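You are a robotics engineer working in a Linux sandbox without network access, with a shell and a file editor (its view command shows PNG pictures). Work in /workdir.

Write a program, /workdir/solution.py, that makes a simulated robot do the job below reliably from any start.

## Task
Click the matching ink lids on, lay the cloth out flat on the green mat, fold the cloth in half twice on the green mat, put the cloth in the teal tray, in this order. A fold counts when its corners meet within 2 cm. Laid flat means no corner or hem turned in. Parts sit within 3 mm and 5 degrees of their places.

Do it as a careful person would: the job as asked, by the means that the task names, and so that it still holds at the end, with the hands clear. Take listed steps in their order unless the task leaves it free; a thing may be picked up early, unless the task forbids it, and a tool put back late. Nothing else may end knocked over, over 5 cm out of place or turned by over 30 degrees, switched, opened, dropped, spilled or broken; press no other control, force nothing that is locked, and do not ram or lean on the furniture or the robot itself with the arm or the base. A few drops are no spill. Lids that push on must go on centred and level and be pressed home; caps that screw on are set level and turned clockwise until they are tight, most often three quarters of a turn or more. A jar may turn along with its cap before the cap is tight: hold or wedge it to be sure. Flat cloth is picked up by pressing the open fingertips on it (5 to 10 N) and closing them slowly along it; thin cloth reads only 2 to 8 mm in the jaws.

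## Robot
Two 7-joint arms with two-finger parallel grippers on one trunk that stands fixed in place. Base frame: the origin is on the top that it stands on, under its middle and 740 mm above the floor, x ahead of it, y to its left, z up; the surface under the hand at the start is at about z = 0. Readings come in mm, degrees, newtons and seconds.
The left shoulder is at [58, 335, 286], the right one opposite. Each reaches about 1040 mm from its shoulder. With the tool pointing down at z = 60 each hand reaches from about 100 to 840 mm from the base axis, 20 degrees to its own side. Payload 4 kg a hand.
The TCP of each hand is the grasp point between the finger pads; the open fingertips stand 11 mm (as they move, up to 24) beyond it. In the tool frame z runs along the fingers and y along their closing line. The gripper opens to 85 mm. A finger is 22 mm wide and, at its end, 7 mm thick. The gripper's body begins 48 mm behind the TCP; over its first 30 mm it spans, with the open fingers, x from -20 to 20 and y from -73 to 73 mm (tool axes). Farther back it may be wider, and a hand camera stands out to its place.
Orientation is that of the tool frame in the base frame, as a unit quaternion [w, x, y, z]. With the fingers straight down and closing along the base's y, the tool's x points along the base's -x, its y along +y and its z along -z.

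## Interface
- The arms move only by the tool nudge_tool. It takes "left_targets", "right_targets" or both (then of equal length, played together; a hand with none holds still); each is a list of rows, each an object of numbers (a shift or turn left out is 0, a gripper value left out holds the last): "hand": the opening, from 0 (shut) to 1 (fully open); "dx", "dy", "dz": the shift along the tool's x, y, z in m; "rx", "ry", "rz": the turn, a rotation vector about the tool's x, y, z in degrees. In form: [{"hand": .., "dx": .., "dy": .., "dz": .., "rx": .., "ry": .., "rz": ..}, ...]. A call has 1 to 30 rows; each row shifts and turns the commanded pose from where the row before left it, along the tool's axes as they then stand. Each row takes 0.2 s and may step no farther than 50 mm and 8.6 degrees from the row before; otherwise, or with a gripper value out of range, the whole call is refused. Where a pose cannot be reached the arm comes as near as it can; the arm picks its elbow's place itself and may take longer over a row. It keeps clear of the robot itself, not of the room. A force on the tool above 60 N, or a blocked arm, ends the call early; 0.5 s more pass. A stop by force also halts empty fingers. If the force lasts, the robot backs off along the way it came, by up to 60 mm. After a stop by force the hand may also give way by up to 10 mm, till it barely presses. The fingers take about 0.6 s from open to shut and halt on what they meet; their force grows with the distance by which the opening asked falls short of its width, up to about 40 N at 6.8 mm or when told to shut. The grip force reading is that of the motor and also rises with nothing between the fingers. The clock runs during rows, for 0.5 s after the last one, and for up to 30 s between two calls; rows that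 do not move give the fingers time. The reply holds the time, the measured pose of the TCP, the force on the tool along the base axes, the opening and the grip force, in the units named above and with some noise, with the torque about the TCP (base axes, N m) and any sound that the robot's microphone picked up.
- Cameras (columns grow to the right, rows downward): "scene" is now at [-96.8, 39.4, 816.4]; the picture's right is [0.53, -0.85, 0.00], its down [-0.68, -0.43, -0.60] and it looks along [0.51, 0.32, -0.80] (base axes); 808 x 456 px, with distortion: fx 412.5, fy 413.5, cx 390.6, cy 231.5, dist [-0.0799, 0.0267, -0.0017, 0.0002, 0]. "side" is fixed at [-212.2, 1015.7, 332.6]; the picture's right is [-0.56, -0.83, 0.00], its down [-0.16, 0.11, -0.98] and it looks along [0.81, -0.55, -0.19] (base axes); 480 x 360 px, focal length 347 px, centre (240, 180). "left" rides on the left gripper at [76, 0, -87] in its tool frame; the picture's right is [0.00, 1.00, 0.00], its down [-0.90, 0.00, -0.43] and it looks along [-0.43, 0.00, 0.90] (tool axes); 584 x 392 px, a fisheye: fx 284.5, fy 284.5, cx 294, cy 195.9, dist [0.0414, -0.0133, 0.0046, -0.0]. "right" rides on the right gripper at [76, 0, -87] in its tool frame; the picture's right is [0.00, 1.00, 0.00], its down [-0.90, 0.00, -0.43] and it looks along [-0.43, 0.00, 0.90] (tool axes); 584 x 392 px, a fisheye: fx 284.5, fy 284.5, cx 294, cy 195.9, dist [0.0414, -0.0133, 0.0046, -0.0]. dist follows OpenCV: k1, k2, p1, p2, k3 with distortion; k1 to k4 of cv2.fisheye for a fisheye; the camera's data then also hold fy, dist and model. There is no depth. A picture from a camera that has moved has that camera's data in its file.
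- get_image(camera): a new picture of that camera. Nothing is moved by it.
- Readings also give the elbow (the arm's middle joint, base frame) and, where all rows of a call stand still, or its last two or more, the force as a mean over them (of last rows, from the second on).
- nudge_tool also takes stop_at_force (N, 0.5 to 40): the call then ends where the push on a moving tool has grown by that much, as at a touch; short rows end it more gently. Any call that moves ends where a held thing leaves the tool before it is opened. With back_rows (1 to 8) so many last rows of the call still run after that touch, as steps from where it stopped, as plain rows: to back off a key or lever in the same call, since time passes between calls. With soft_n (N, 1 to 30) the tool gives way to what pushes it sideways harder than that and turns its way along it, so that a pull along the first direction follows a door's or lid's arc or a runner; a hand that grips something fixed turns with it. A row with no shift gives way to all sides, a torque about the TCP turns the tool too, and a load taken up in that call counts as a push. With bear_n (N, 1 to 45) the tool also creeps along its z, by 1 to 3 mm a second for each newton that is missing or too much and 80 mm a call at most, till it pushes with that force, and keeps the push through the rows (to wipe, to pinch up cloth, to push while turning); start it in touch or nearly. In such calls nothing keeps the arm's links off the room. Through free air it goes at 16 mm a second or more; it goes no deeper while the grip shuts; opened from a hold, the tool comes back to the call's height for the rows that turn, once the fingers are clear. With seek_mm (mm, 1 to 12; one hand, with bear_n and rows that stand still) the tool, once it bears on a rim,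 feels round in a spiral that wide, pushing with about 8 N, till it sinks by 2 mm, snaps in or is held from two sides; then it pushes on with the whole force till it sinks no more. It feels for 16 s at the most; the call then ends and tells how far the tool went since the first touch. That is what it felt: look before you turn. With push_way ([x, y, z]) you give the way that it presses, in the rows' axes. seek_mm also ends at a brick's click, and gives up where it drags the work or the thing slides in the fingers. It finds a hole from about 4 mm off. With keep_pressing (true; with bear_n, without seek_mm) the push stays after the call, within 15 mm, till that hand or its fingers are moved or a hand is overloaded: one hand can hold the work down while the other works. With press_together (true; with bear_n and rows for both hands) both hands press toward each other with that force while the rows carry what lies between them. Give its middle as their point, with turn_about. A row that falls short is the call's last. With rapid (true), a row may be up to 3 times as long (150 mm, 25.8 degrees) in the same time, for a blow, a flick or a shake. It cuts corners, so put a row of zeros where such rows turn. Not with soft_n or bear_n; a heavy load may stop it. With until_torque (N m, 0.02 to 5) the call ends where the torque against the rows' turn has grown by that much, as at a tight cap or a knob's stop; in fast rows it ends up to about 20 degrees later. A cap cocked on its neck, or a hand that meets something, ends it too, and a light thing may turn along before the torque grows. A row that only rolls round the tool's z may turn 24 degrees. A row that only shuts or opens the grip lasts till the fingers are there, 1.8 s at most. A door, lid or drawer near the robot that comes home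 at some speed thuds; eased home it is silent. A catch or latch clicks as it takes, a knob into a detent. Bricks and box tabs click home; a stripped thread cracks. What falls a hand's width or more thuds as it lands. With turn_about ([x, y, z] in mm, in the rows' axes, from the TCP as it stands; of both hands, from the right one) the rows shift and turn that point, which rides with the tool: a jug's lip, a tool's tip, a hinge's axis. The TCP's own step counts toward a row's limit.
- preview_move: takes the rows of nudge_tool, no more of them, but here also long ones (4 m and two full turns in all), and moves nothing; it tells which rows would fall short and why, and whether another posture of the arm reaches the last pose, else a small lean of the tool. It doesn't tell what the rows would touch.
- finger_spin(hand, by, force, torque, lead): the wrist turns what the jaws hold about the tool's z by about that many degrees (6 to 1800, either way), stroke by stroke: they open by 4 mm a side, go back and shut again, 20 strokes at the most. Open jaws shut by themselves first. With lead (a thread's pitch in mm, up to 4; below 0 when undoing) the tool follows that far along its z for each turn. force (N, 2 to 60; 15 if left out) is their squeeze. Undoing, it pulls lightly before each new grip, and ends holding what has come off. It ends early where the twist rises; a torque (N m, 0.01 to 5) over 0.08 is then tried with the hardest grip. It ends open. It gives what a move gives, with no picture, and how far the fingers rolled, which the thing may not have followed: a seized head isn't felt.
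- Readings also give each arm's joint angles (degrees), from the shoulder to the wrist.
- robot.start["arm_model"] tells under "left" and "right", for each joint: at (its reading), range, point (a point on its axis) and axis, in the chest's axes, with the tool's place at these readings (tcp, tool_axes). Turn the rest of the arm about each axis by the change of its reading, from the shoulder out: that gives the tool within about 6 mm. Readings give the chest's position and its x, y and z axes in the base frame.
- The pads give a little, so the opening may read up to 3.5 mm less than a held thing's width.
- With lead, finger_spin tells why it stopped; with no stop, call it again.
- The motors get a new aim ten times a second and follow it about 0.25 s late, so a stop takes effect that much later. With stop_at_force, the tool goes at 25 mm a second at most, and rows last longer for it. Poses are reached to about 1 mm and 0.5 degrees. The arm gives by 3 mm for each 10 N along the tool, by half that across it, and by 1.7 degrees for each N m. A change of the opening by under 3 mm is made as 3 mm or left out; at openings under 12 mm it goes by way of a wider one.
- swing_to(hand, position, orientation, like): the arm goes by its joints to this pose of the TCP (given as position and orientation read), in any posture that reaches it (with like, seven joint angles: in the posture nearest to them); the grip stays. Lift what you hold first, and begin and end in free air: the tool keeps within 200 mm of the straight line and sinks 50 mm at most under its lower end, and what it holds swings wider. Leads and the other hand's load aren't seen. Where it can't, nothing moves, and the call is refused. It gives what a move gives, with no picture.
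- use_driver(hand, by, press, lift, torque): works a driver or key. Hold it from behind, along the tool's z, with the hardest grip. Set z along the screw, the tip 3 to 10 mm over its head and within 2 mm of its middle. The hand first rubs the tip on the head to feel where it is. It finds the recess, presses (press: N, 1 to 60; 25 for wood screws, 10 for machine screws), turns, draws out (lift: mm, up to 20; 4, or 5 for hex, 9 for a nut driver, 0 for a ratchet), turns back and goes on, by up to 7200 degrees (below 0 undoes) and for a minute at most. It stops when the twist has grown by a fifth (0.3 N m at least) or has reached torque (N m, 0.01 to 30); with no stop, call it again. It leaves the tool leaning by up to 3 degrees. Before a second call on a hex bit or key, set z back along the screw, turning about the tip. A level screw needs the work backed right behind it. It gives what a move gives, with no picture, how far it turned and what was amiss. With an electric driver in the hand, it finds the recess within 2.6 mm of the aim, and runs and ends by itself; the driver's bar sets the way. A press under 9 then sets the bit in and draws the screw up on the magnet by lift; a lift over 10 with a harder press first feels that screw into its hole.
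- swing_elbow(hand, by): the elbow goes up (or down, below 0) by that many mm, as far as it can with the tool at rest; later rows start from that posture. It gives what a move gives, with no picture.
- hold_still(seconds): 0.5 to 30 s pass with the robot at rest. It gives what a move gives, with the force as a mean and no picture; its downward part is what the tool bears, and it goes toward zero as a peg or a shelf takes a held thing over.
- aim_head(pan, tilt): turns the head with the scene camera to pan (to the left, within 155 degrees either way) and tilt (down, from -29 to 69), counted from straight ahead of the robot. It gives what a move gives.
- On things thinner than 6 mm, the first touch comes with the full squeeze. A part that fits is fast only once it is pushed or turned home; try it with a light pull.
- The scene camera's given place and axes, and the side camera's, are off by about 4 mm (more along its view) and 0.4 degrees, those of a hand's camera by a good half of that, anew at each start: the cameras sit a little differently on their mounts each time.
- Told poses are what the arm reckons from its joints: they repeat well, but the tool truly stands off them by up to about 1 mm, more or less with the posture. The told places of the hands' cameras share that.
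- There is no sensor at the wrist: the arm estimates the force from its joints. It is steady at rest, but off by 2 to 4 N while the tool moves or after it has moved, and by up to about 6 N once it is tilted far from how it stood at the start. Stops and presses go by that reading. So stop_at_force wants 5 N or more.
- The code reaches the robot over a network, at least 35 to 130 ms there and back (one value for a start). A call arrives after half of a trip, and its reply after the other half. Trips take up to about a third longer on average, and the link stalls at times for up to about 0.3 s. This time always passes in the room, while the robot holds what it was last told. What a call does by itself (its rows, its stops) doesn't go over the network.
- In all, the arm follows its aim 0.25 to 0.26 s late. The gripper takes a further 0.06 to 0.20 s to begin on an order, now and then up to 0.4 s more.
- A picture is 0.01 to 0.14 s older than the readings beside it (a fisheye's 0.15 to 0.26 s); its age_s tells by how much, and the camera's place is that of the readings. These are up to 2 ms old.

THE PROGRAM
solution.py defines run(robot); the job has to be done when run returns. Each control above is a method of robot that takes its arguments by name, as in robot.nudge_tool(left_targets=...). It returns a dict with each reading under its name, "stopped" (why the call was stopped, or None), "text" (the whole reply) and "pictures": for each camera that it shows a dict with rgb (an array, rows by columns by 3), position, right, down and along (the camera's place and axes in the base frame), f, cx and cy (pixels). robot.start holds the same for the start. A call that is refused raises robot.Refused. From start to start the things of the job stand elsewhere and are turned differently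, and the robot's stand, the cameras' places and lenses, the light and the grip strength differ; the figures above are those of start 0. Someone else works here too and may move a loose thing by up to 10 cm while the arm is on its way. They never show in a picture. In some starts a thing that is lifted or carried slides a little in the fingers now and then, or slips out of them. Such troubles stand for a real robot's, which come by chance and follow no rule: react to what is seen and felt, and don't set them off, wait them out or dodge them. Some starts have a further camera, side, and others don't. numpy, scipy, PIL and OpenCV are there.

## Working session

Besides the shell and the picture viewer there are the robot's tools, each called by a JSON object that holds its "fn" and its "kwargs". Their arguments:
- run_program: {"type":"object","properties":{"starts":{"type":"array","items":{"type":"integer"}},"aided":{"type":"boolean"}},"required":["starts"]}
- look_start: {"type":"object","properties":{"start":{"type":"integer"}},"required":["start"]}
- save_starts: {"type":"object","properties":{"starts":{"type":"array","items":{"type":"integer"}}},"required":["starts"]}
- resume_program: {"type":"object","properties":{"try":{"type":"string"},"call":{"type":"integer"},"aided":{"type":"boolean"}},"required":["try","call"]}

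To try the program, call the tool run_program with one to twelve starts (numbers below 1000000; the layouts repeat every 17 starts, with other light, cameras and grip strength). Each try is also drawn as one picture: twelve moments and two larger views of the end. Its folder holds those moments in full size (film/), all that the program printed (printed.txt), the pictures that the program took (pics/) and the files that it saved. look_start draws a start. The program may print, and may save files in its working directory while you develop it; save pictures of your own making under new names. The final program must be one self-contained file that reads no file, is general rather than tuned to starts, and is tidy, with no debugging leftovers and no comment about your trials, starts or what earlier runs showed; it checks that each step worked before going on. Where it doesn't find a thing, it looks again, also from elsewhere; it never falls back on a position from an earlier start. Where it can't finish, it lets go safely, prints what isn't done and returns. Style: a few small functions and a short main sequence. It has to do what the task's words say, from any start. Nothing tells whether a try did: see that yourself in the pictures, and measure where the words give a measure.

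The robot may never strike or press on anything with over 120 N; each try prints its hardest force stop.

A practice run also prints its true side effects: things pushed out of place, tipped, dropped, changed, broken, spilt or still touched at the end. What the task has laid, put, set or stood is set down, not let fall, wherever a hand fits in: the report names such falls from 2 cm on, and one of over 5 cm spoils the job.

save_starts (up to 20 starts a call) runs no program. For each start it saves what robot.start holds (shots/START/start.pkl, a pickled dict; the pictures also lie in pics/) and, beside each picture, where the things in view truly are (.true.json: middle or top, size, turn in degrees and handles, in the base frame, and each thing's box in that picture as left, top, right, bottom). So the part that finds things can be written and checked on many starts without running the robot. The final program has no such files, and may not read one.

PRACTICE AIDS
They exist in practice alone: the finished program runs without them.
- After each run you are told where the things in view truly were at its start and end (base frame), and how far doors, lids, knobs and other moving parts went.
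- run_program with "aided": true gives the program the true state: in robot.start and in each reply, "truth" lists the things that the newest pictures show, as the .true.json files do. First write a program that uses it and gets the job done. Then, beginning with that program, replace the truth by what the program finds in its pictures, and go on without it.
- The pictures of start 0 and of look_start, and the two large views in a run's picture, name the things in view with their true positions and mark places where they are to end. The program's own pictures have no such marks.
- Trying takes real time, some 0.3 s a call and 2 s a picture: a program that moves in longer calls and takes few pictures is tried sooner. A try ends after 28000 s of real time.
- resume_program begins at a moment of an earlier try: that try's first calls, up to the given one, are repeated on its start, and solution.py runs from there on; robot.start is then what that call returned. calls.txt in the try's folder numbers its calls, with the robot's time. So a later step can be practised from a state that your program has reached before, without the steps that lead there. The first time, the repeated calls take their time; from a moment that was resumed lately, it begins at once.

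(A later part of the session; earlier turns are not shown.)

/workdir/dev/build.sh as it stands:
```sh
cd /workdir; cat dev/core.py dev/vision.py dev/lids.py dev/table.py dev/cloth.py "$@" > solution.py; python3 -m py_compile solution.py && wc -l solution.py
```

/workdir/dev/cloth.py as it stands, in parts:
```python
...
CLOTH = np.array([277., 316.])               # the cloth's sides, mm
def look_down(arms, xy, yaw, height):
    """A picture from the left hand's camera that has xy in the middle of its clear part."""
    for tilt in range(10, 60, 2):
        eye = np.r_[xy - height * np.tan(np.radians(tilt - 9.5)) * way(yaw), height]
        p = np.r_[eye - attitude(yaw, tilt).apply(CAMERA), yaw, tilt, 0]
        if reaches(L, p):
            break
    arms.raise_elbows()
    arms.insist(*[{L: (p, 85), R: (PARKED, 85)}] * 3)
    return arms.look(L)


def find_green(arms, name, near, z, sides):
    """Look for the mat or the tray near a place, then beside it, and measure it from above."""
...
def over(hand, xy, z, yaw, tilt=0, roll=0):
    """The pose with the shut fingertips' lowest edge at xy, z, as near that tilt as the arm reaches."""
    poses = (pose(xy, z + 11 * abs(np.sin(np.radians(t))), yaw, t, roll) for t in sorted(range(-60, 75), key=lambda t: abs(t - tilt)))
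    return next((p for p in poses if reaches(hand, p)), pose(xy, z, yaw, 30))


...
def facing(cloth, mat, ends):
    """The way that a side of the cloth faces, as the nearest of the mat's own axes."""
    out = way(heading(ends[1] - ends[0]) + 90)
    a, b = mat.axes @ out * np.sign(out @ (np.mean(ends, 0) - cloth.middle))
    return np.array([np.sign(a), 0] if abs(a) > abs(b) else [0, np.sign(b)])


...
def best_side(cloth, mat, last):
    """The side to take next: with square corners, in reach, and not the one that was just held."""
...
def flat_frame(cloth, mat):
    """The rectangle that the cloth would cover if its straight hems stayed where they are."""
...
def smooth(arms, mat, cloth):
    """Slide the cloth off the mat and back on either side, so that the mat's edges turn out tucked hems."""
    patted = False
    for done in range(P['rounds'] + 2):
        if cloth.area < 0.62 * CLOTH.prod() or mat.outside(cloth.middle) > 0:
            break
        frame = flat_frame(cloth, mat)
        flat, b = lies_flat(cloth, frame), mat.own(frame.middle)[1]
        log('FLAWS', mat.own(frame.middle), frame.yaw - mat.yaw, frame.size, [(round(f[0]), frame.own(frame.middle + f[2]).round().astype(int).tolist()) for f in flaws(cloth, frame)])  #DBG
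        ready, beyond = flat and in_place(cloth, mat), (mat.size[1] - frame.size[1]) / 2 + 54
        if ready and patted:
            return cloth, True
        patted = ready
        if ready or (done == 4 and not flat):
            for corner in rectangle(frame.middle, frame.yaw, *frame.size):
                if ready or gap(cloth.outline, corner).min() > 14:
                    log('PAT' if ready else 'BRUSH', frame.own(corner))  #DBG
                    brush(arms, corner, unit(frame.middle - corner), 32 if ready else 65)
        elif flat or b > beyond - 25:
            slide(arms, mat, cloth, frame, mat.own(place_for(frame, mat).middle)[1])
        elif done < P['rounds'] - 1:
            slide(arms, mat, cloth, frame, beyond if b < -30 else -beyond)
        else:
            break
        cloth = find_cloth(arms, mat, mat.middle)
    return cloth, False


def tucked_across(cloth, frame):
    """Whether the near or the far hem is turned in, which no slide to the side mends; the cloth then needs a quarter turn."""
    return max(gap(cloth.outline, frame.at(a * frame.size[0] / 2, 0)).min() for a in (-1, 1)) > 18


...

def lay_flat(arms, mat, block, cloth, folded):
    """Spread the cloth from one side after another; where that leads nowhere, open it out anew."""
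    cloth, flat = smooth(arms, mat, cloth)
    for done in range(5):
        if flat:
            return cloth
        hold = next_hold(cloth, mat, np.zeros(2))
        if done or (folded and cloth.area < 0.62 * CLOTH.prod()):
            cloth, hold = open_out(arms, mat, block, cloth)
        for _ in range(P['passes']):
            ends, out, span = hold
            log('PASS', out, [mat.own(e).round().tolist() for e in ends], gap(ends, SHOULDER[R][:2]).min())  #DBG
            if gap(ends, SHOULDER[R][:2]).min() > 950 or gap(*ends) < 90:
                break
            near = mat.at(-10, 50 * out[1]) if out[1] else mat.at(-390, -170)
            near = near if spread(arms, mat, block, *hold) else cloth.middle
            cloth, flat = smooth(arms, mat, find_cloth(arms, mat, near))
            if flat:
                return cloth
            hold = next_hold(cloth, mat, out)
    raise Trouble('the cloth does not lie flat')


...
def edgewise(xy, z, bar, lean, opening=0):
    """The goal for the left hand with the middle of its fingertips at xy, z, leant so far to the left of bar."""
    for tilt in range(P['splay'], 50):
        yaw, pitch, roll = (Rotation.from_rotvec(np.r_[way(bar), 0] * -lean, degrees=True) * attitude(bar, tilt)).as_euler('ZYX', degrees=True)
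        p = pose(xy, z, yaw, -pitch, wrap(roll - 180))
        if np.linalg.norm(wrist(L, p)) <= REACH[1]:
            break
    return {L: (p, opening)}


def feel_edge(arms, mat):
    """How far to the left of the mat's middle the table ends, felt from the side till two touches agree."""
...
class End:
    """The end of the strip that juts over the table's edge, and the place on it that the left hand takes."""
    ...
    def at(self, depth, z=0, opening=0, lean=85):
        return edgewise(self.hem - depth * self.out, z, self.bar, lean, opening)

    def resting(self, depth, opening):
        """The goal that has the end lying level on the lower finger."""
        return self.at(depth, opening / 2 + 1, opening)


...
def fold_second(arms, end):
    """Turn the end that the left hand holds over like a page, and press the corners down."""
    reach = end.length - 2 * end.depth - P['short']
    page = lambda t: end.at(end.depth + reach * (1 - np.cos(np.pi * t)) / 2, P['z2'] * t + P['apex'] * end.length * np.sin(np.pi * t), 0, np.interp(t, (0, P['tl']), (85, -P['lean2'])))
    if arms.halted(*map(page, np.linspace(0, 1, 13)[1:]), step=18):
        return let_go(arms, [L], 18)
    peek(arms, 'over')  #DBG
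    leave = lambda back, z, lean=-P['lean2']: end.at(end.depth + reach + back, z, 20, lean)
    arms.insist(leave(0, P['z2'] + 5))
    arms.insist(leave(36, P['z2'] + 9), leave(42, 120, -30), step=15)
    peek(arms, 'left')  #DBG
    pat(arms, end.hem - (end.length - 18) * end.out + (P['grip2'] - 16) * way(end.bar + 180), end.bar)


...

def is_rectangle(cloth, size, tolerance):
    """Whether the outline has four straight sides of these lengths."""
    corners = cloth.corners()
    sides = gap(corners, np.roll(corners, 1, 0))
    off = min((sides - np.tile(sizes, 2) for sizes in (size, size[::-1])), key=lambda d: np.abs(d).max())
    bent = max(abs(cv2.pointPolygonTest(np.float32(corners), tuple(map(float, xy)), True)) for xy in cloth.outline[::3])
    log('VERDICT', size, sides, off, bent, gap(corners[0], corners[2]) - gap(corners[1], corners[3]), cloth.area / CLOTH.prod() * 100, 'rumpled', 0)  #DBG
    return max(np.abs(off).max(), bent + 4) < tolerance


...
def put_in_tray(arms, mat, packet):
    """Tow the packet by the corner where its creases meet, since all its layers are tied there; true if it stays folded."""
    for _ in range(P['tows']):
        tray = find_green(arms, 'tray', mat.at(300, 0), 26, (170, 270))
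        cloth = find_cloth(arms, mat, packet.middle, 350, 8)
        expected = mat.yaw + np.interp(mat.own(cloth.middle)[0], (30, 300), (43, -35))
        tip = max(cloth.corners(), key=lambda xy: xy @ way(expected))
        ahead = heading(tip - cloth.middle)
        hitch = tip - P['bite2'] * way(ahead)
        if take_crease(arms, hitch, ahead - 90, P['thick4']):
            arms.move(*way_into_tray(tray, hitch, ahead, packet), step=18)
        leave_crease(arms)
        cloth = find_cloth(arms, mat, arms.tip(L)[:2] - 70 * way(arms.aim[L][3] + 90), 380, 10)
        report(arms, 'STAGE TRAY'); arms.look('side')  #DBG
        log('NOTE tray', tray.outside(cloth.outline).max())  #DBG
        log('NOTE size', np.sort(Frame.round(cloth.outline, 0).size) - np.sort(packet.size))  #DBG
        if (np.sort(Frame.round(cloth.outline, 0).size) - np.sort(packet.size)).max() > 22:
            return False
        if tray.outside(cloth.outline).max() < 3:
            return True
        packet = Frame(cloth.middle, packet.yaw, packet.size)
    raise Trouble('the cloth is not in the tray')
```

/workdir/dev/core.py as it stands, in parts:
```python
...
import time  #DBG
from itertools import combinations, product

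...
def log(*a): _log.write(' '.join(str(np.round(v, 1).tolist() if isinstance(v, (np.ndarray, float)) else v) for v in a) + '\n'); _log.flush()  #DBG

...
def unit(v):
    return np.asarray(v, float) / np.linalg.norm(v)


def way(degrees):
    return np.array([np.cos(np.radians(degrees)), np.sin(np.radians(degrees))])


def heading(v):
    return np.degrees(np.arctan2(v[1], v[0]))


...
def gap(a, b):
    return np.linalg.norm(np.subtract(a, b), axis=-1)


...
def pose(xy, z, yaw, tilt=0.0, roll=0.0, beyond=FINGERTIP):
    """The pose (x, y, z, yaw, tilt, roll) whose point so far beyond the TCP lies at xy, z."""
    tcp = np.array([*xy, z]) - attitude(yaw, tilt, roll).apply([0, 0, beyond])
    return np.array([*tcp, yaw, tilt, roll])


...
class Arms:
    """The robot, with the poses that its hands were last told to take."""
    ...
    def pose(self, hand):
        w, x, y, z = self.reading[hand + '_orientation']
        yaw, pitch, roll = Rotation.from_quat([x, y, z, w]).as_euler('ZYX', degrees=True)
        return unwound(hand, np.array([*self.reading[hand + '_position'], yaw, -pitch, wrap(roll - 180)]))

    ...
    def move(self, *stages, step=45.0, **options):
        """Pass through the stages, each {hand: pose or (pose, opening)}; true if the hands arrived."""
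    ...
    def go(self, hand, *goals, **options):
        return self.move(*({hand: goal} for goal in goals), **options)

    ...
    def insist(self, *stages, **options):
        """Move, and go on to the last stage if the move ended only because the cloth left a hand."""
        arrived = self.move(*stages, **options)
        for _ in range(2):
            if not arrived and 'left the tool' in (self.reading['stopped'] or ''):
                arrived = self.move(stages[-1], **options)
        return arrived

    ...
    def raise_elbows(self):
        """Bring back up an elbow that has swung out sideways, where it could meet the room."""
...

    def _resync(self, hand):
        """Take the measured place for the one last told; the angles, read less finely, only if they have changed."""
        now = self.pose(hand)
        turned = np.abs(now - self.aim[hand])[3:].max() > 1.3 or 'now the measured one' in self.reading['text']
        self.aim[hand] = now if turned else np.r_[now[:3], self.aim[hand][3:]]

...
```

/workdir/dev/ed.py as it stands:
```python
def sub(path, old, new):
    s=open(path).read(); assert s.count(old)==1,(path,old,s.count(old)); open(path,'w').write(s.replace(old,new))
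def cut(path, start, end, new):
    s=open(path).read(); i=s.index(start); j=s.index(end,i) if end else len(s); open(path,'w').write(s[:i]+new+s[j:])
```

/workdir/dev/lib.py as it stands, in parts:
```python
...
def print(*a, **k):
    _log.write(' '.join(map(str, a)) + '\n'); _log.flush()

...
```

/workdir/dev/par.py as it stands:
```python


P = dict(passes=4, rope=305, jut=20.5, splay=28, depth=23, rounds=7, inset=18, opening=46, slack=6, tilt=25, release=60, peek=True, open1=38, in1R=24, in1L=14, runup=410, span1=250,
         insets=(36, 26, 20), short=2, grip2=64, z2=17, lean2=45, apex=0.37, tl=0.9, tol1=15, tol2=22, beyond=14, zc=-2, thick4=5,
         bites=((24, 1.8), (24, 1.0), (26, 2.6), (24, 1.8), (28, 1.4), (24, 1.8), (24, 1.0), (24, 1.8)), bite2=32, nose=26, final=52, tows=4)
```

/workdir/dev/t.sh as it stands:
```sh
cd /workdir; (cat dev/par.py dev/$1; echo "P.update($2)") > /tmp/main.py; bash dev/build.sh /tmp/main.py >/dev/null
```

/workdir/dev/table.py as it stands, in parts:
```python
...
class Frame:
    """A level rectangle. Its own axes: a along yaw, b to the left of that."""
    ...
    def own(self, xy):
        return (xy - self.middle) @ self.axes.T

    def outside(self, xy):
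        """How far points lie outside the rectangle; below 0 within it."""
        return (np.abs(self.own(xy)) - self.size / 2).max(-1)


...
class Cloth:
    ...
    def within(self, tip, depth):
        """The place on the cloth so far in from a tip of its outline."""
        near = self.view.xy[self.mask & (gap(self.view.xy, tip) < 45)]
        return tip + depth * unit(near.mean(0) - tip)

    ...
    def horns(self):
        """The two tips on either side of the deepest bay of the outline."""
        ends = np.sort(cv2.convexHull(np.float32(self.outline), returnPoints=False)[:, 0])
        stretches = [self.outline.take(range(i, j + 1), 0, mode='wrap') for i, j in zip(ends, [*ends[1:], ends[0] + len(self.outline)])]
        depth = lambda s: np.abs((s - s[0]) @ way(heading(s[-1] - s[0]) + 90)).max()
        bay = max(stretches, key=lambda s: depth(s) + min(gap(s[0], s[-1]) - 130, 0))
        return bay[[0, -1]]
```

View /tmp/a.png

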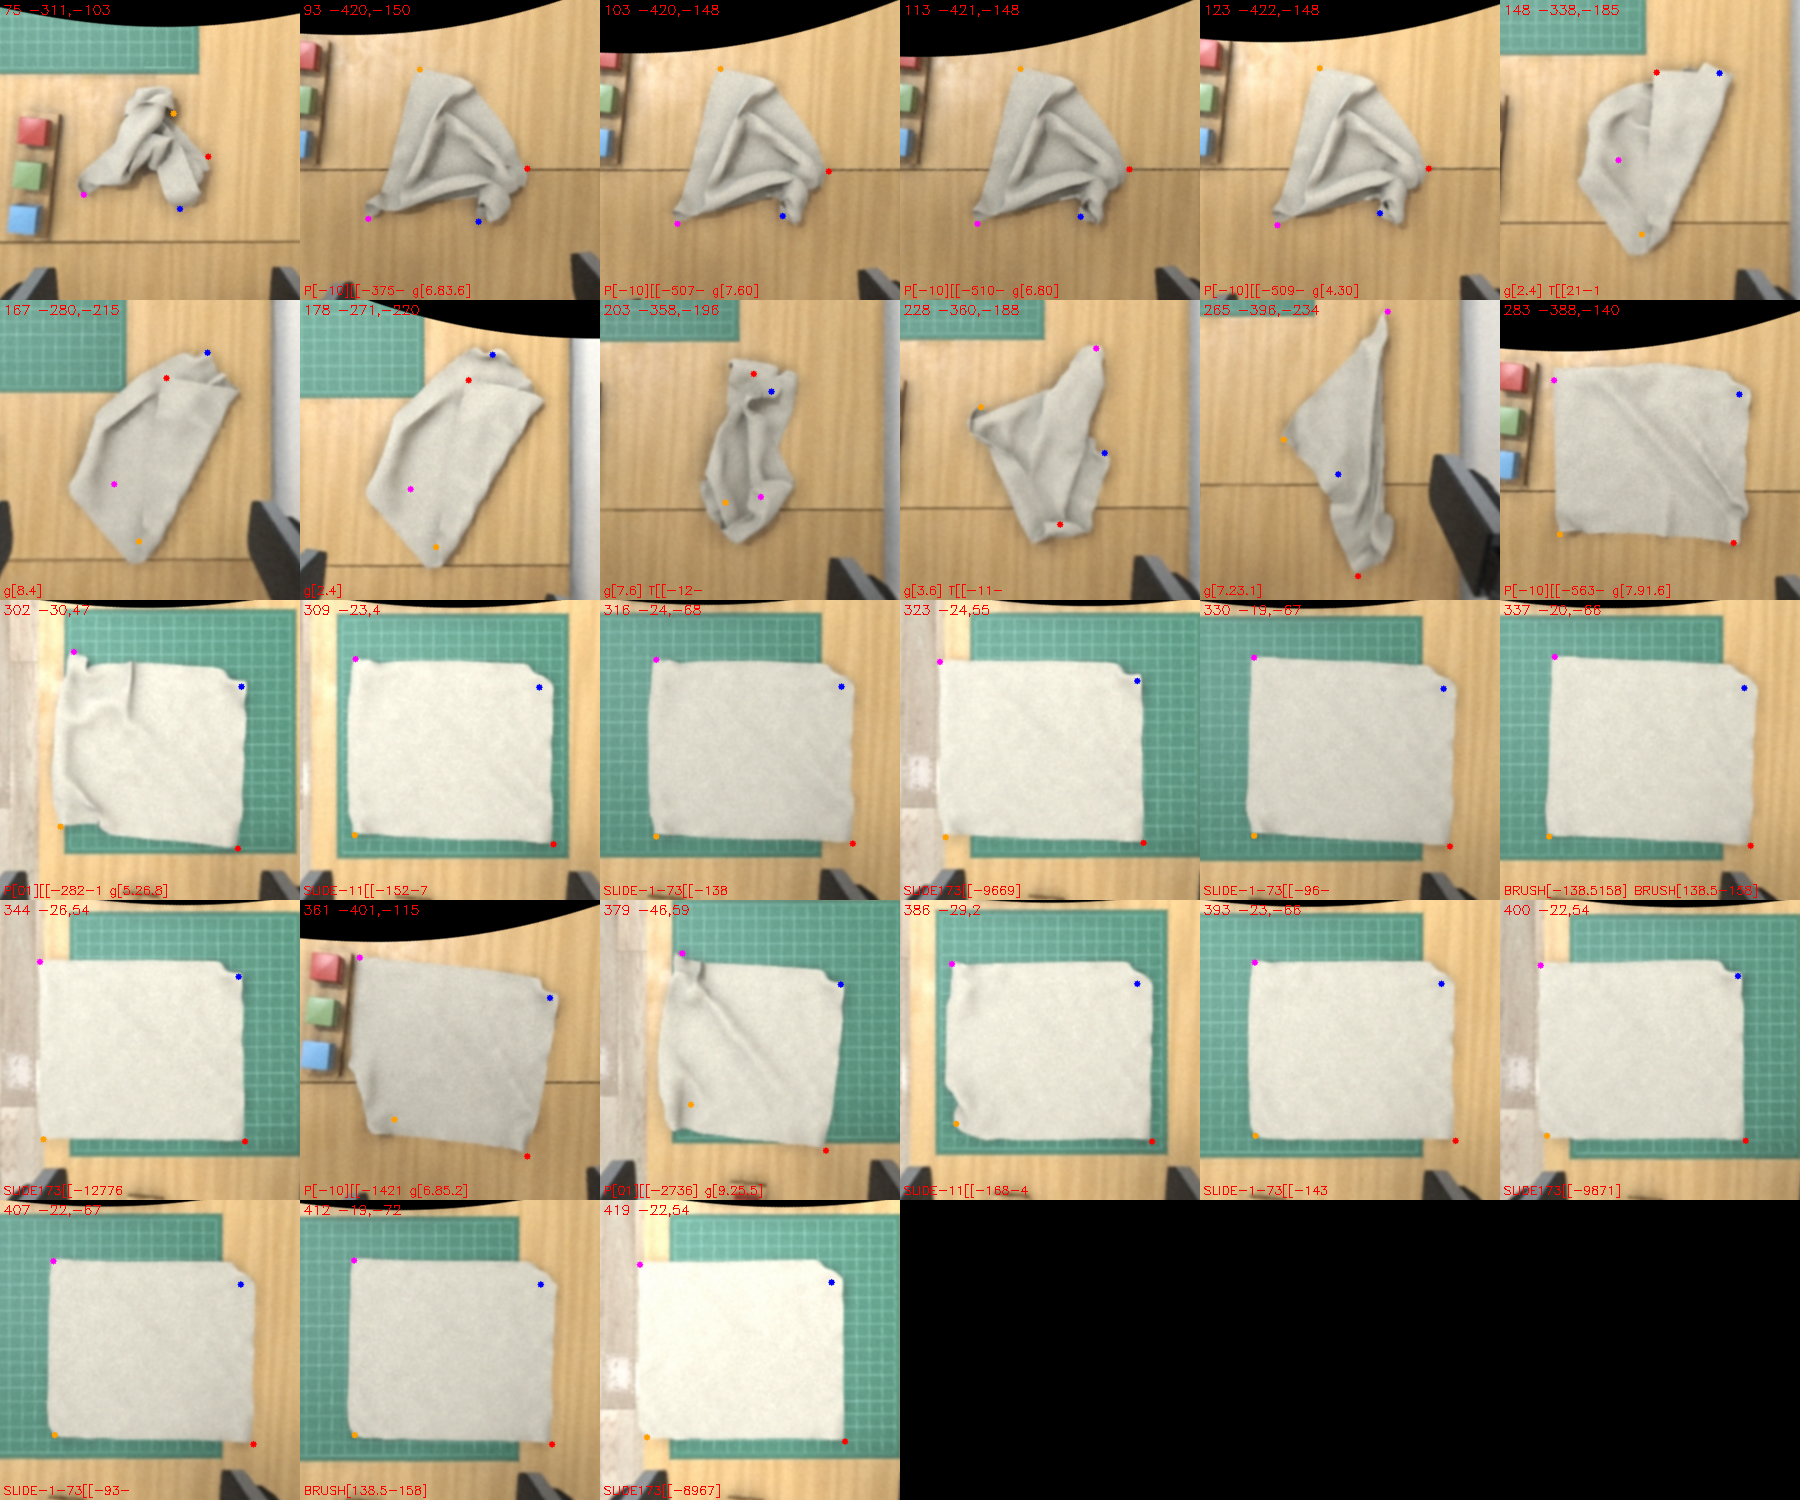

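```bash
cd /workdir; sed -n 416,426p dev/cloth.py; for r in 118 121 123 126 127; do bash dev/s.sh $r 2>/dev/null | tr '\n' ' ' | sed 's/== /\n/g' | grep " b " | sed -E 's/g[0-9.]+\/[0-9.]+//g; s/rope[0-9]+//g; s/ +/ /g' | cut -c1-230; done; awk '/^PASS/{c++} c==2' runs/128_start47/log.txt | cut -c1-330 | head -16
```

```text
        return [cloth.within(end, 22) for end in side], facing(cloth, mat, side), P['span1']
    side = best_side(cloth, mat, last)
    out = facing(cloth, mat, side)
    if cloth.area > 0.7 * CLOTH.prod() and mat.outside(cloth.middle) < 0 and tucked_across(cloth, flat_frame(cloth, mat)):
        corners = cloth.corners()
        side = min((corners[[i - 1, i]] for i in range(4)), key=lambda ends: mat.own(ends)[:, 0].sum())
        out = np.array([0, 1])
        log('NOTE quarter')  #DBG
    along = unit(side[1] - side[0])
    ends = side + P['inset'] * way(heading(along) + 90) + [18 * along, -18 * along]
    return ends, out, CLOTH[int(gap(*side) > 290 or out[0] != 0)] - 39 - P['slack']
runs/121_start6 False 56 LIDS(85) P[-1,0] P[0,1] s s s s FLAT(264) V3/4/0 STRIP(296 [16, 7]) jut-295.1@180.9 g3.0 STRIP(319 [16, 15]) jut27.8@91.4 g3.0 PACKET(342 19) bey[1.9, 3.1] V3/5/740 P[0,-1] g4.4 TR P[0,-1] lost P[0,-1] s s
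runs/121_start9 False 56 T:the red lid was missed LIDS(88) P[-1,0] P[0,1] s s s s b b s P[0,-1] P[0,1] g6.0 TR P[0,-1] P[0,1] g3.3 TR P[0,1] P[0,1] g2.1 TR FAILED the cloth does not lie flat 531.7 
runs/121_start12 False 62 LIDS(97) P[0,-1] P[-1,0] P[0,1] ![116] s FLAT(264) V23/16/0 BAD STRIP(297 [12, 24]) P[0,1] P[0,-1] P[0,1] g4.8 TR P[0,1] ![195] s s s s b b b s P[0,-1] s s FLAT(623) V17/12/0 BAD STRIP(655 [8, 26]) P[0,1]
runs/121_start14 True 62 T:the red lid lay upside down T:the red lid lay upside down LIDS(169) P[-1,0] P[0,1] s s P[1,0] g3.2 TR P[0,-1] s s s s b b b s s P[0,1] s FLAT(574) V101/10/488 BAD STRIP(603 [241, 244]) P[0,-1] s s s FLAT
runs/123_start12 LIDS(96) P[0,-1] P[0,1] s s s s FLAT(283) V112/29/403 BAD STRIP(317 [42, 202]) REJECTED(317) g0.0 g3.1 g0.0 g0.8 g0.0 hem144 P[0,1] lost P[1,0] P[0,1] P[0,-1] s s s s b s g3.1 TR FAILED time cap 
runs/123_start13 LIDS(77) P[-1,0] P[-1,0] P[0,1] s s s s b b s P[0,-1] s s s FLAT(456) V6/4/0 STRIP(494 [3, 5]) jut-297.0@179.2 g0.0 STRIP(510 [2, 6]) jut-302.7@180.5 g0.0 STRIP(525 [3, 6]) jut-304.1@181.3 g0.3 STRIP(543 [3, 6]) j
runs/126_start19 T:the hand was stopped near the blue lid or pad LIDS(89) P[-1,0] P[0,1] s s s s FLAT(297) V4/3/0 STRIP(331 [4, 6]) jut-306.3@179.1 g2.4 STRIP(354 [4, 15]) jut19.2@90.7 g2.4 g2.4 PACKET(388 31) bey[0.0, 1.0] V4/4/0
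runs/126_start25 LIDS(77) P[-1,0] lost P[-1,0] P[0,1] s s s s b s P[0,-1] s s s s FLAT(407) V3/4/0 STRIP(445 [6, 6]) jut-301.2@179.2 g3.2 STRIP(465 [5, 5]) jut18.2@92.0 g2.5 g2.8 PACKET(498 16) bey[0.0, 7.4] V6/8/0 GOOD(498) g5.2 
runs/126_start26 LIDS(85) P[-1,0] P[0,-1] ![106] P[0,1] s s s s b b s P[0,-1] lost s s s s b b s g2.5 TR lost hem270 P[-1,0] P[0,-1] s s s s s FLAT(703) V2/5/0 STRIP(738 [7, 6]) jut-305.1@180.0 g2.8 FAILED time cap 
runs/126_start27 T:the green lid or pad is no longer where it was LIDS(116) P[-1,0] P[0,1] s s s s b s s FLAT(385) V11/7/0 STRIP(418 [7, 8]) jut-302.2@179.4 g2.7 STRIP(441 [6, 17]) jut17.8@91.2 g2.3 g2.3 PACKET(473 38) bey[0.0, 3.
runs/126_start32 LIDS(85) P[-1,0] P[0,1] s s s FLAT(252) V11/8/0 STRIP(285 [6, 10]) jut-297.2@180.0 g2.6 STRIP(308 [2, 11]) jut19.7@92.0 g2.3 g2.3 PACKET(340 7) bey[0.0, 0.0] V6/7/0 GOOD(340) g3.6 TR g4.0 TR hem279 P[-1,0] P[0,-1]
runs/127_start36 T:the green lid was missed T:the blue lid or pad is no longer where it was T:the blue lid or pad is no longer where it was T:the blue lid or pad is no longer where it was T:the blue lid or pad is no longer where i
runs/127_start41 LIDS(88) P[-1,0] P[0,1] s s s s b b s s FLAT(319) V6/7/0 STRIP(354) jut-308.3@180.0 g2.9 STRIP(375) jut24.0@90.0 g2.4 PACKET(400) bey[0.8, 14.3] V11/12/0 g3.5 TRAY(431) V32/9/0 REJECTED(431) FAILED the cloth canno
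runs/127_start42 LIDS(78) P[-1,0] lost P[-1,0] P[0,1] ![110] s s s s b s FLAT(296) V115/10/2356 BAD STRIP(326) REJECTED(326) s s FLAT(381) V6/4/0 STRIP(416) jut-308.4@179.7 g2.9 STRIP(439) jut24.5@90.3 g2.9 PACKET(464) bey[0.5, 6.
runs/127_start43 LIDS(85) P[-1,0] P[0,-1] s s s s b b s P[-1,0] P[0,-1] s s s s b s g4.1 TR lost hem65. g3.7 TR hem12. g3.0 TR g5.9 TR hem207 P[-1,0] P[0,-1] FAILED time cap 
runs/127_start44 LIDS(88) P[-1,0] P[0,1] P[0,-1] s s s s b b s P[0,1] s s s FLAT(474) V7/6/0 STRIP(510) jut-308.3@180.0 g2.8 STRIP(533) jut22.4@92.8 g2.8 PACKET(561) bey[1.3, 0.0] V14/43/344 REJECTED(561) g6.4 TR g4.8 TR g2.8 TR h
runs/127_start45 T:the red lid was missed LIDS(98) P[-1,0] P[0,1] s s s s b b s FLAT(305) V10/6/0 STRIP(338) jut-313.5@180.0 g2.4 STRIP(360) jut26.6@89.3 g2.4 PACKET(385) bey[7.8, 0.1] V5/10/0 g4.4 TRAY(418) V13/10/0 DONE(422) 
PASS [-1.0, 0.0] [[-507.0, -213.0], [-505.0, -40.0]] 525.5
[94] t=152.7 r n=8 p=[468.3, -6.4, 70.1, 44.0, -0.2, -0.3] F=[0.0, 0.6, 0.3] w=46.0 gf=0.1 l n=8 p=[347.7, 119.7, 71.0, 88.1, 0.1, 0.1] F=[-0.2, 1.1, 2.0] w=46.0 gf=0.1 
   resync left [0.3, 1.8, -0.0, -0.1, 0.1, 0.1]
[95] t=153.5 r n=4 p=[468.8, -6.2, 45.2, 44.0, -0.1, -0.3] F=[0.1, -0.7, 0.8] w=46.0 gf=0.1 l n=4 p=[347.8, 119.4, 60.6, 87.9, -0.0, 0.0] F=[-0.3, 0.9, 1.1] w=46.0 gf=0.0 ['left hand out of reach, approached as far as the arm can: row 1 (row 1: joint 1, 7 at its end (1 is at the shoulder); short by 15.0 mm and 0.0 degrees)']
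   resync right [1.0, -0.1, 32.2, -0.1, -0.1, -0.3]
   resync left [0.4, 1.5, 45.6, -0.2, -0.0, 0.0]
NOTE [[0.1, -0.7, 0.8], [-0.3, 0.9, 1.1]]
[96] t=154.9 r n=8 p=[468.2, -4.5, 23.9, 44.2, 0.5, -0.3] F=[-3.8, -3.8, 19.6] w=42.4 gf=3.8 l n=8 p=[348.6, 119.7, 55.9, 88.1, -0.2, 0.5] F=[-1.0, 1.6, 1.3] w=41.2 gf=0.1 ['left hand out of reach, approached as far as the arm can: row 1 (row 1: joint 1, 7 at its end (1 is at the shoulder); short by 40.0 mm and 0.0 degrees)']
   resync left [1.2, 1.8, 37.9, -0.1, -0.2, 0.5]
[97] t=157.1 r n=2 p=[470.8, -2.6, 26.7, 44.4, 1.0, -0.3] F=[-1.6, 0.9, 21.6] w=7.6 gf=28.0 l n=2 p=[348.6, 119.6, 56.0, 88.1, -0.2, 0.5] F=[-0.9, 1.5, 1.2] w=0.0 gf=19.9 
[98] t=158.1 r n=2 p=[470.7, -2.6, 26.7, 44.4, 1.0, -0.4] F=[-1.9, 1.0, 21.6] w=7.6 gf=27.2 l n=2 p=[348.6, 119.6, 56.0, 88.1, -0.2, 0.5] F=[-0.9, 1.4, 1.1] w=0.0 gf=20.0 
GRIP [(7.6, np.float64(0.0)), (0.0, np.float64(0.0))]
[99] t=160.5 r n=1 p=[470.8, -2.5, 29.2, 44.4, 1.0, -0.3] F=[0.4, -1.1, 1.4] w=50.4 gf=0.0 l n=1 p=[348.5, 119.6, 55.9, 87.9, -0.2, 0.5] F=[-1.0, 1.4, 1.2] w=50.4 gf=0.1 
   resync right [3.0, 3.6, 13.2, 0.3, 1.0, -0.3]
[100] t=162.1 r n=4 p=[467.7, -6.3, 115.2, 44.4, 0.1, -0.0] F=[-0.6, -1.4, 1.5] w=50.4 gf=0.1 l n=4 p=[348.8, 120.5, 130.0, 88.1, -0.2, 0.4] F=[0.0, 1.6, -0.3] w=50.4 gf=0.1 
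   resync right [-3.1, -3.8, -14.8, 0.3, 0.1, -0.0]
```

```bash
cd /workdir; cat > /tmp/j.py <<'E'
import pickle,glob,re,sys,numpy as np
for d in sorted(glob.glob('runs/12[678]_*')):
    s={'left':'','right':''}
    for f in sorted(glob.glob(d+'/look*_left.pkl')):
        r=pickle.load(open(f,'rb'))[2]
        for h in s:
            j=r[h+'_joint angles']
            s[h]+='B' if abs(j[0])>100 and j[5]<0 else 'S' if abs(j[0])>100 else 'W' if j[5]<0 else '.'
    t=open(d+'/log.txt').read()
    ends=re.findall(r'(left|right) hand out of reach.*?\(row \d+: ([^(;]*)',t)
    import collections
    print(d[5:],s['left'],'|R',s['right'].strip('.'),dict(collections.Counter(h[0]+':'+e.strip() for h,e in ends)))
E
python3 /tmp/j.py | cut -c1-330
```

```text
126_start17 .................................. |R  {'l:the arm would meet the other arm': 2}
126_start18 ..................................... |R  {'l:the arm would meet the other arm': 4}
126_start19 ............................................... |R  {}
126_start21 ........................................... |R  {'l:the arm would meet the other arm': 3}
126_start25 ....................................... |R  {'l:the arm would meet the other arm': 2}
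126_start26 .......................................... |R  {'l:the arm would meet the other arm': 4, 'r:the arm would meet the other arm': 2}
126_start27 .............................................. |R  {'l:the arm would meet the other arm': 4}
126_start29 ......................................... |R  {'l:the arm would meet the other arm': 4}
126_start30 ........................................ |R  {'l:the arm would meet the other arm': 3}
126_start31 .................................... |R  {'l:the arm would meet the other arm': 5, 'r:the arm would meet the other arm': 3}
126_start32 .......................................... |R  {}
126_start33 .......................................... |R  {}
127_start34 ....................................... |R  {'l:the arm would meet the other arm': 13, 'r:the arm would meet the other arm': 15}
127_start35 ............................. |R  {}
127_start36 ......................................................................... |R  {}
127_start38 ........................... |R  {'l:the arm would meet the other arm': 2}
127_start39 ................................ |R  {'l:the arm would meet the other arm': 2}
127_start40 ............................... |R  {'l:the arm would meet the other arm': 2}
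127_start41 .................................... |R  {'l:the arm would meet the other arm': 2}
127_start42 ................................... |R  {'l:the arm would meet the other arm': 2}
127_start43 ............................................ |R  {}
127_start44 .......................................... |R  {'l:the arm would meet the other arm': 4}
127_start45 ............................... |R  {'l:the arm would meet the other arm': 1}
127_start46 ........................... |R  {'l:the arm would meet the other arm': 2}
128_start47 ............SSSSSSSSSSSSSSSSSSSSSSSSSSSSSSSSSSSSSSSSSSSSS |R  {'l:joint 1, 7 at its end': 17, 'l:joint 1 at its end': 38, 'l:the arm would meet the other arm': 4}
128_start48 .......................WWWWWWWWWWWWWWWWW |R  {'l:joint 7 at its end': 20}
128_start49 ............SSSSSSSSSSSSBBBBBBBBBBBBBBBBB |R  {'l:joint 1, 7 at its end': 4, 'l:joint 1 at its end': 8, 'l:joint 7 at its end': 20}
128_start50 ................................. |R  {'l:the arm would meet the other arm': 4, 'r:the arm would meet the other arm': 1}
128_start51 .....................WWWWWWWWWWWWWWWWWWWWWWWWW |R  {'l:the arm would meet the other arm': 4, 'l:joint 7 at its end': 1}
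128_start52 .....................WWWWWWWWWWWWWWWWW |R  {'l:the arm would meet the other arm': 2, 'l:joint 7 at its end': 20}
128_start53 ............................................................ |R  {}
128_start55 ............SSSSSSSSSSSSSSSSSSSSBBBBBBBBBBBBBBBBB |R  {'l:joint 1, 7 at its end': 4, 'l:joint 1 at its end': 9, 'l:the arm would meet the other arm': 2, 'l:joint 7 at its end': 20}
128_start56 .....................WWWWWWWWWWWWWWWWWWWWWW |R  {'l:joint 7 at its end': 2, 'l:the arm would meet the other arm': 2}
128_start60 ............................... |R  {'l:the arm would meet the other arm': 2}
128_start61 ................................ |R  {'l:the arm would meet the other arm': 2}
128_start62 ............SSSSSSSSSSSSSSSSBBBBBBBBBBBBBBBBB |R  {'l:joint 1, 7 at its end': 4, 'l:joint 1 at its end': 4, 'l:joint 7 at its end': 20}
```

```bash
cd /workdir; grep -n -A26 "^def edgewise" dev/cloth_127.py; grep -n -B2 -A16 "STAGE LIDS" runs/128_start55/log.txt | cut -c1-250;  cat > /tmp/j.py <<'E'
import pickle,glob,re,sys,numpy as np
for d in ['runs/127_start35','runs/127_start38','runs/127_start40','runs/128_start55','runs/128_start62','runs/128_start60']:
    L=open(d+'/log.txt').read().split('\n'); print(d)
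    for i,l in enumerate(L):
        m=re.match(r'\[(\d+)\] picture',l)
        if m and (L[i+1].startswith(('PEEK taken','PEEK over')) or any(x.startswith('NOTE touch') for x in L[max(i-14,0):i])):
            r=pickle.load(open(glob.glob(f'{d}/look{int(m[1]):03d}_*.pkl')[0],'rb'))[2]
            print('  ',m[1],L[i+1][:10],r['left_joint angles'],r['left_elbow'],r['left_position'])
E
python3 /tmp/j.py
```

```text
513:def edgewise(xy, z, bar, lean, opening=0):
514-    """The goal for the left hand with the middle of its fingertips at xy, z, leant so far to the left of bar."""
515-    yaw, pitch, roll = (Rotation.from_rotvec(np.r_[way(bar), 0] * -lean, degrees=True) * attitude(bar, 15)).as_euler('ZYX', degrees=True)
516-    return {L: (pose(xy, z, yaw, -pitch, wrap(roll - 180)), opening)}
517-
518-
519-def feel_edge(arms, mat):
520-    """How far to the left of the mat's middle the table ends, felt from the side till two touches agree."""
521-    at = lambda b, z=0, lean=85: edgewise(mat.at(0, b), z, mat.yaw, lean, 38)
522-    side, felt = mat.size[1] / 2, [np.inf]
523-    arms.move(at(side + 90, 150, 40), at(side + 90, 45, 75))
524-    if not arms.halted(at(side + 90), step=8, stop_at_force=12):
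525-        for step in (5, 2, 2, 2, 2):
526-            arms.move(at(side), step=step, stop_at_force=7)
527-            felt.append(mat.own(arms.tip(L)[:2])[1])
528-            log('NOTE touch', felt[-1], arms.reading[L + '_force'], arms.reading['stopped'])  #DBG
529-            arms.move(at(felt[-1] + 9))
530-            if abs(felt[-1] - felt[-2]) < 3:
531-                break
532-    arms.move(at(side + 70, 60, 70), at(side + 60, 160, 30))
533-    if len(felt) < 2 or abs(felt[-1] - felt[-2]) >= 3:
534-        raise Trouble('the edge of the table cannot be felt')
535-    return felt[-1]
536-
537-
538-class End:
539-    """The end of the strip that juts over the table's edge, and the place on it that the left hand takes."""
89-[65] picture left [[583.0, 116.0, 3.0], [492.0, 55.0, 20.0], [439.0, 244.0, 17.0], [622.0, 190.0, 38.0]] 0.3 57.0
90-   block [401.7, 295.4] -136.6
91:STAGE LIDS 81.6
92-[66] t=86.8 l n=16 p=[464.4, 693.2, 50.3, 71.9, 7.0, -76.7] F=[0.6, 3.6, 0.6] w=38.4 gf=0.1 
93-[67] t=89.2 l n=6 p=[463.9, 694.0, 8.1, 72.8, 2.2, -85.5] F=[0.5, 2.5, 1.8] w=38.4 gf=0.1 
94-[68] t=92.2 l n=19 p=[495.6, 662.5, 7.9, 72.6, 2.2, -85.4] F=[-1.3, 2.8, 0.7] w=38.4 gf=0.2 ["stopped in row 12 (left hand): the force on the tool changed by as much as was asked; the commanded pose now lies on the row's line, as far along as the 
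95-   resync left [-31.5, 31.5, 0.1, -0.3, -0.2, 0.2]
96-NOTE touch 221.3 [-1.3, 2.8, 0.7] stopped in row 12 (left hand): the force on the tool changed by as much as was asked; the commanded pose now lies on the row's line, as far along as the tool got
97-[69] t=93.0 l n=1 p=[489.5, 669.0, 8.5, 72.8, 2.2, -85.5] F=[1.1, 1.8, 0.9] w=38.4 gf=0.1 
98-[70] t=95.1 l n=27 p=[495.8, 663.2, 8.2, 72.7, 2.1, -85.4] F=[-1.8, 3.2, 1.6] w=38.4 gf=0.2 ["stopped in row 8 (left hand): the force on the tool changed by as much as was asked; the commanded pose now lies on the row's line, as far along as the t
99-   resync left [-31.3, 32.2, 0.4, -0.2, -0.2, 0.1]
100-NOTE touch 221.7 [-1.8, 3.2, 1.6] stopped in row 8 (left hand): the force on the tool changed by as much as was asked; the commanded pose now lies on the row's line, as far along as the tool got
101-[71] t=96.1 l n=1 p=[488.5, 669.3, 8.0, 72.8, 2.2, -85.5] F=[1.3, 2.7, 0.9] w=38.4 gf=0.1 
102-[72] t=98.3 l n=8 p=[491.6, 665.0, 179.1, 59.9, 23.8, -33.3] F=[2.3, 0.3, -0.3] w=38.4 gf=0.0 
103-[73] ELBOW left [-170.4, 26.4, 233.3] [-52.7, -73.0, 276.7] [-86.4, -47.7, 272.4] [107.7, -29.7, 160.3, 112.0, -57.6, 26.8, 54.2] torque: [-0.3, -0.22, 0.06] right_grip_width: 85.2 right_finger_force: 0.0 right_joint angles: [45.9, 3.0, 21.4, 116
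104-[74] t=105.3 l n=14 p=[509.0, 149.1, 330.7, 45.0, 10.2, 0.3] F=[1.1, 1.9, -0.5] w=85.2 gf=0.1 r n=14 p=[329.4, -199.6, 245.0, 20.0, -0.1, -0.1] F=[-0.1, 1.3, -0.2] w=85.2 gf=0.1 
105-[75] picture left [[583.0, 116.0, 3.0], [492.0, 55.0, 20.0], [439.0, 244.0, 17.0], [622.0, 190.0, 38.0]] 0.3 57.0
106-   cloth [-320.2, -132.4] 25 True [[-441.1, -188.3], [-406.1, -217.0], [-215.1, -187.3], [-346.7, -11.2]]
107-PASS [-1.0, 0.0] [[-419.0, -190.0], [-338.0, -33.0]] 607.8
runs/127_start35
   79    cloth [ [53.2, 25.3, 41.4, 75.4, -7.8, 80.2, -59.5] [176.0, 187.1, 664.0] [516.4, 147.3, 331.8]
   162 PEEK taken [-86.2, 88.6, -25.9, 76.5, -55.7, 69.9, 65.1] [82.0, 750.2, 298.9] [494.7, 669.2, 3.1]
   164 PEEK over [11.3, 85.1, 39.8, 23.0, 2.3, 96.3, -38.5] [473.1, 254.1, 317.0] [683.2, 473.0, 32.6]
runs/127_start38
   80    cloth [ [47.1, 22.4, 30.4, 77.0, -2.2, 78.8, -64.3] [176.1, 214.9, 674.0] [511.0, 153.4, 332.3]
   157 PEEK taken [-93.0, 93.0, -37.9, 78.1, -44.2, 61.0, 60.1] [31.1, 749.0, 268.1] [493.9, 666.1, 3.3]
   159 PEEK over [10.2, 84.3, 35.1, 22.9, 7.0, 96.8, -40.4] [473.9, 262.1, 324.1] [681.2, 477.6, 38.4]
runs/127_start40
   80    cloth [ [39.2, 22.3, 18.8, 75.5, 2.1, 79.6, -67.4] [188.9, 231.9, 674.2] [514.7, 152.9, 332.1]
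   172 PEEK taken [-86.6, 89.7, -28.5, 74.5, -52.8, 69.1, 62.8] [78.9, 750.2, 290.8] [501.0, 671.9, 3.3]
   174 PEEK over [10.5, 85.7, 39.1, 20.5, 3.6, 96.9, -38.2] [474.1, 260.2, 314.1] [690.6, 476.8, 35.4]
runs/128_start55
   75    cloth [ [173.9, -27.9, 127.6, 77.4, 32.1, 85.4, -90.7] [252.9, 335.0, 660.1] [509.0, 149.1, 330.7]
   220 PEEK taken [67.3, -106.4, 122.3, 95.1, -22.6, 33.1, 53.9] [-81.9, 710.0, 171.9] [490.3, 661.4, 3.0]
   222 PEEK over  [174.7, -80.4, 141.2, 46.4, -95.8, -96.6, 113.3] [474.0, 351.9, 360.0] [692.3, 466.5, 31.8]
runs/128_start62
   75    cloth [ [173.6, -28.3, 119.0, 80.2, 34.6, 87.2, -98.8] [254.7, 337.1, 659.1] [475.4, 119.8, 332.5]
   201 PEEK taken [62.5, -106.0, 125.2, 101.0, -22.6, 32.1, 57.2] [-114.2, 696.9, 175.2] [458.3, 636.1, 3.8]
   203 PEEK over  [171.4, -76.9, 136.8, 61.8, -94.5, -98.4, 102.3] [467.2, 374.9, 385.0] [648.4, 449.9, 33.5]
runs/128_start60
   74    cloth [ [38.3, 21.7, 16.5, 76.4, 3.4, 79.2, -68.9] [186.8, 237.0, 675.9] [510.5, 151.9, 330.8]
   187 PEEK taken [-100.9, 96.7, -45.2, 90.0, -49.3, 44.5, 70.5] [-25.9, 739.8, 242.0] [497.2, 667.6, 3.3]
   189 PEEK over  [27.4, 85.6, 65.1, 48.7, -15.9, 73.2, -31.4] [437.2, 145.0, 312.0] [691.2, 473.4, 30.9]
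```

```bash
cd /workdir; cp dev/cloth.py dev/cloth_128.py; cp dev/core.py dev/core_128.py; cat > /tmp/e.py <<'E'
exec(open('dev/ed.py').read())
sub('dev/core.py','''    def _resync(self, hand):''','''    def unflip(self):
        """Swing the left shoulder and wrist back if they have come to bend the other way, where joints soon meet their ends."""
        joints = self.reading['left_joint angles']
        if joints[0] > 90 or joints[5] < 0:
            self.go(L, pose((520, 660), 280, 35, 42))
            self.raise_elbows()
            log('UNFLIP', joints, self.reading['left_joint angles'])  #DBG
            with suppress(self.robot.Refused):
                self.reading = self.robot.swing_to(hand=L, position=self.reading['left_position'],
                                                   orientation=self.reading['left_orientation'], like=[-35, 10, 0, 110, 0, 20, 0])
                self.n += 1  #DBG
                self.aim[L] = self.pose(L)
            log('UNFLIPPED', self.reading['left_joint angles'], self.reading['time_s'], self.aim[L], [l for l in self.reading['text'].split('\\n') if not l.startswith(('left_', 'right_'))])  #DBG

    def _resync(self, hand):''')
sub('dev/core.py','from itertools','from contextlib import suppress\nfrom itertools')
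sub('dev/cloth.py','''            break
    arms.raise_elbows()
    arms.insist(*[{L: (p, 85)''','''            break
    arms.unflip()
    arms.raise_elbows()
    arms.insist(*[{L: (p, 85)''')
sub('dev/cloth.py','def edgewise(xy, z, bar, lean, opening=0):','def edgewise(xy, z, bar, splay, lean, opening):')
sub('dev/cloth.py',"range(P['splay'], 50)","range(splay, 50)")
sub('dev/cloth.py',"edgewise(mat.at(0, b), z, mat.yaw, lean, 38)","edgewise(mat.at(0, b), z, mat.yaw, P['splay0'], lean, 38)")
sub('dev/cloth.py',"z, self.bar, lean, opening)","z, self.bar, P['splay'], lean, opening)")
cut('dev/cloth.py',"    pat(arms, end.hem - (end.length","def is_rectangle",'''    pat(arms, end.hem - (end.length - 8) * end.out + (P['grip2'] - 11) * way(end.bar + 180), end.bar)


def pat(arms, xy, yaw):
    """Stroke the loose corners outwards where they stand up, and press them down on one another."""
    at = lambda inward, z: {L: (over(L, xy + inward * way(yaw + 45), z, yaw), 0)}
    arms.move(at(30, 90), at(30, 40))
    arms.move(at(0, 13), at(0, 4), step=8)
    log('NOTE pat', arms.reading[L + '_force'])  #DBG
    arms.insist(at(0, 90))


''')
cut('dev/cloth.py',"def tucked_across(","def lay_flat",'''def way_to_mend(cloth, mat):
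    """The ways that the side to take faces now and afterwards, for a tuck that no slide mends; else None.

    A turned-in near or far hem asks for a quarter turn; a corner tucked under, for turning the cloth over.
    """
    frame = flat_frame(cloth, mat)
    short = lambda place: gap(cloth.outline, frame.at(*frame.size / 2 * place)).min()
    corner = max(product((-1, 1), repeat=2), key=short)
    if max(short((-1, 0)), short((1, 0))) > 18:
        log('NOTE quarter')  #DBG
        return (-1, 0), (0, 1)
    if max(short((0, -1)), short((0, 1))) < 10 and short(corner) > 14:
        log('NOTE turnover', corner)  #DBG
        return (0, -corner[1]), (0, corner[1])


def next_hold(cloth, mat, last):
    """The two places to pinch, the way that their side is to face, and how far apart they will be when it is taut."""
    if cloth.area < 0.42 * CLOTH.prod():
        side = cloth.horns()
        return [cloth.within(end, 22) for end in side], facing(cloth, mat, side), P['span1']
    side = best_side(cloth, mat, last)
    out = facing(cloth, mat, side)
    mend = cloth.area > 0.7 * CLOTH.prod() and mat.outside(cloth.middle) < 0 and way_to_mend(cloth, mat)
    if mend:
        corners = cloth.corners()
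        side = max((corners[[i - 1, i]] for i in range(4)), key=lambda ends: mat.own(ends).sum(0) @ mend[0])
        out = np.array(mend[1])
    along = unit(side[1] - side[0])
    ends = side + P['inset'] * way(heading(along) + 90) + [18 * along, -18 * along]
    return ends, out, CLOTH[int(gap(*side) > 290 or out[0] != 0)] - 39 - P['slack']


''')
sub('dev/cloth.py',"elif flat or b > beyond - 25:","elif flat or b > beyond - 36:")
sub('dev/cloth.py',"if tray.outside(cloth.outline).max() < 3:","if tray.outside(cloth.outline).max() < 16:")
sub('dev/par.py',"bites=((24, 1.8), (24, 1.0), (26, 2.6), (24, 1.8), (28, 1.4), (24, 1.8), (24, 1.0), (24, 1.8))","splay0=15, bites=((21, 1.8), (22, 1.0), (24, 1.8), (26, 2.6), (24, 1.0), (28, 1.4), (24, 1.8), (24, 1.0))")
E
python3 /tmp/e.py; cat > dev/mflip.py <<'E'

def run(robot):
    arms = Arms(robot)
    mat = find_green(arms, 'mat', way(45) * 850, 2, (300, 460))
    edge = feel_edge(arms, mat)
    look_down(arms, mat.at(-300, -130), mat.yaw, 430)
    log('J', arms.reading['left_joint angles'])
    look_down(arms, mat.at(-10, 60), mat.yaw, 400)
    end = End(mat, Frame(mat.at(15, edge + 20 - 138.5), mat.yaw + 90, (277, 158)), edge)
    arms.move(end.at(-28, 150, 38, 40), end.at(-28, 35, 38, 70), end.resting(-10, 38), end.resting(end.depth, 38), end.resting(end.depth, 0))
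    fold_second(arms, end)
    log('J', arms.reading['left_joint angles'])
    look_down(arms, mat.at(10, 30), mat.yaw, 330)
    log('J', arms.reading['left_joint angles'], arms.pose(L), arms.aim[L])
    look_down(arms, mat.at(-300, -130), mat.yaw, 430)
    log('J', arms.reading['left_joint angles'], arms.pose(L), arms.aim[L])
E
bash dev/t.sh mflip.py "splay0=28,peek=False"; grep -n "def corners" -A22 dev/table.py
```

```text
94:    def corners(self):
95-        """The four points of the outline that span most, counterclockwise."""
96-        hull = cv2.approxPolyDP(cv2.convexHull(np.float32(self.outline)), 2, True)[:, 0]
97-        return np.array(max(combinations(hull, 4), key=lambda four: cv2.contourArea(np.array(four))), float)
98-
99-    def horns(self):
100-        """The two tips on either side of the deepest bay of the outline."""
101-        ends = np.sort(cv2.convexHull(np.float32(self.outline), returnPoints=False)[:, 0])
102-        stretches = [self.outline.take(range(i, j + 1), 0, mode='wrap') for i, j in zip(ends, [*ends[1:], ends[0] + len(self.outline)])]
103-        depth = lambda s: np.abs((s - s[0]) @ way(heading(s[-1] - s[0]) + 90)).max()
104-        bay = max(stretches, key=lambda s: depth(s) + min(gap(s[0], s[-1]) - 130, 0))
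105-        return bay[[0, -1]]
```

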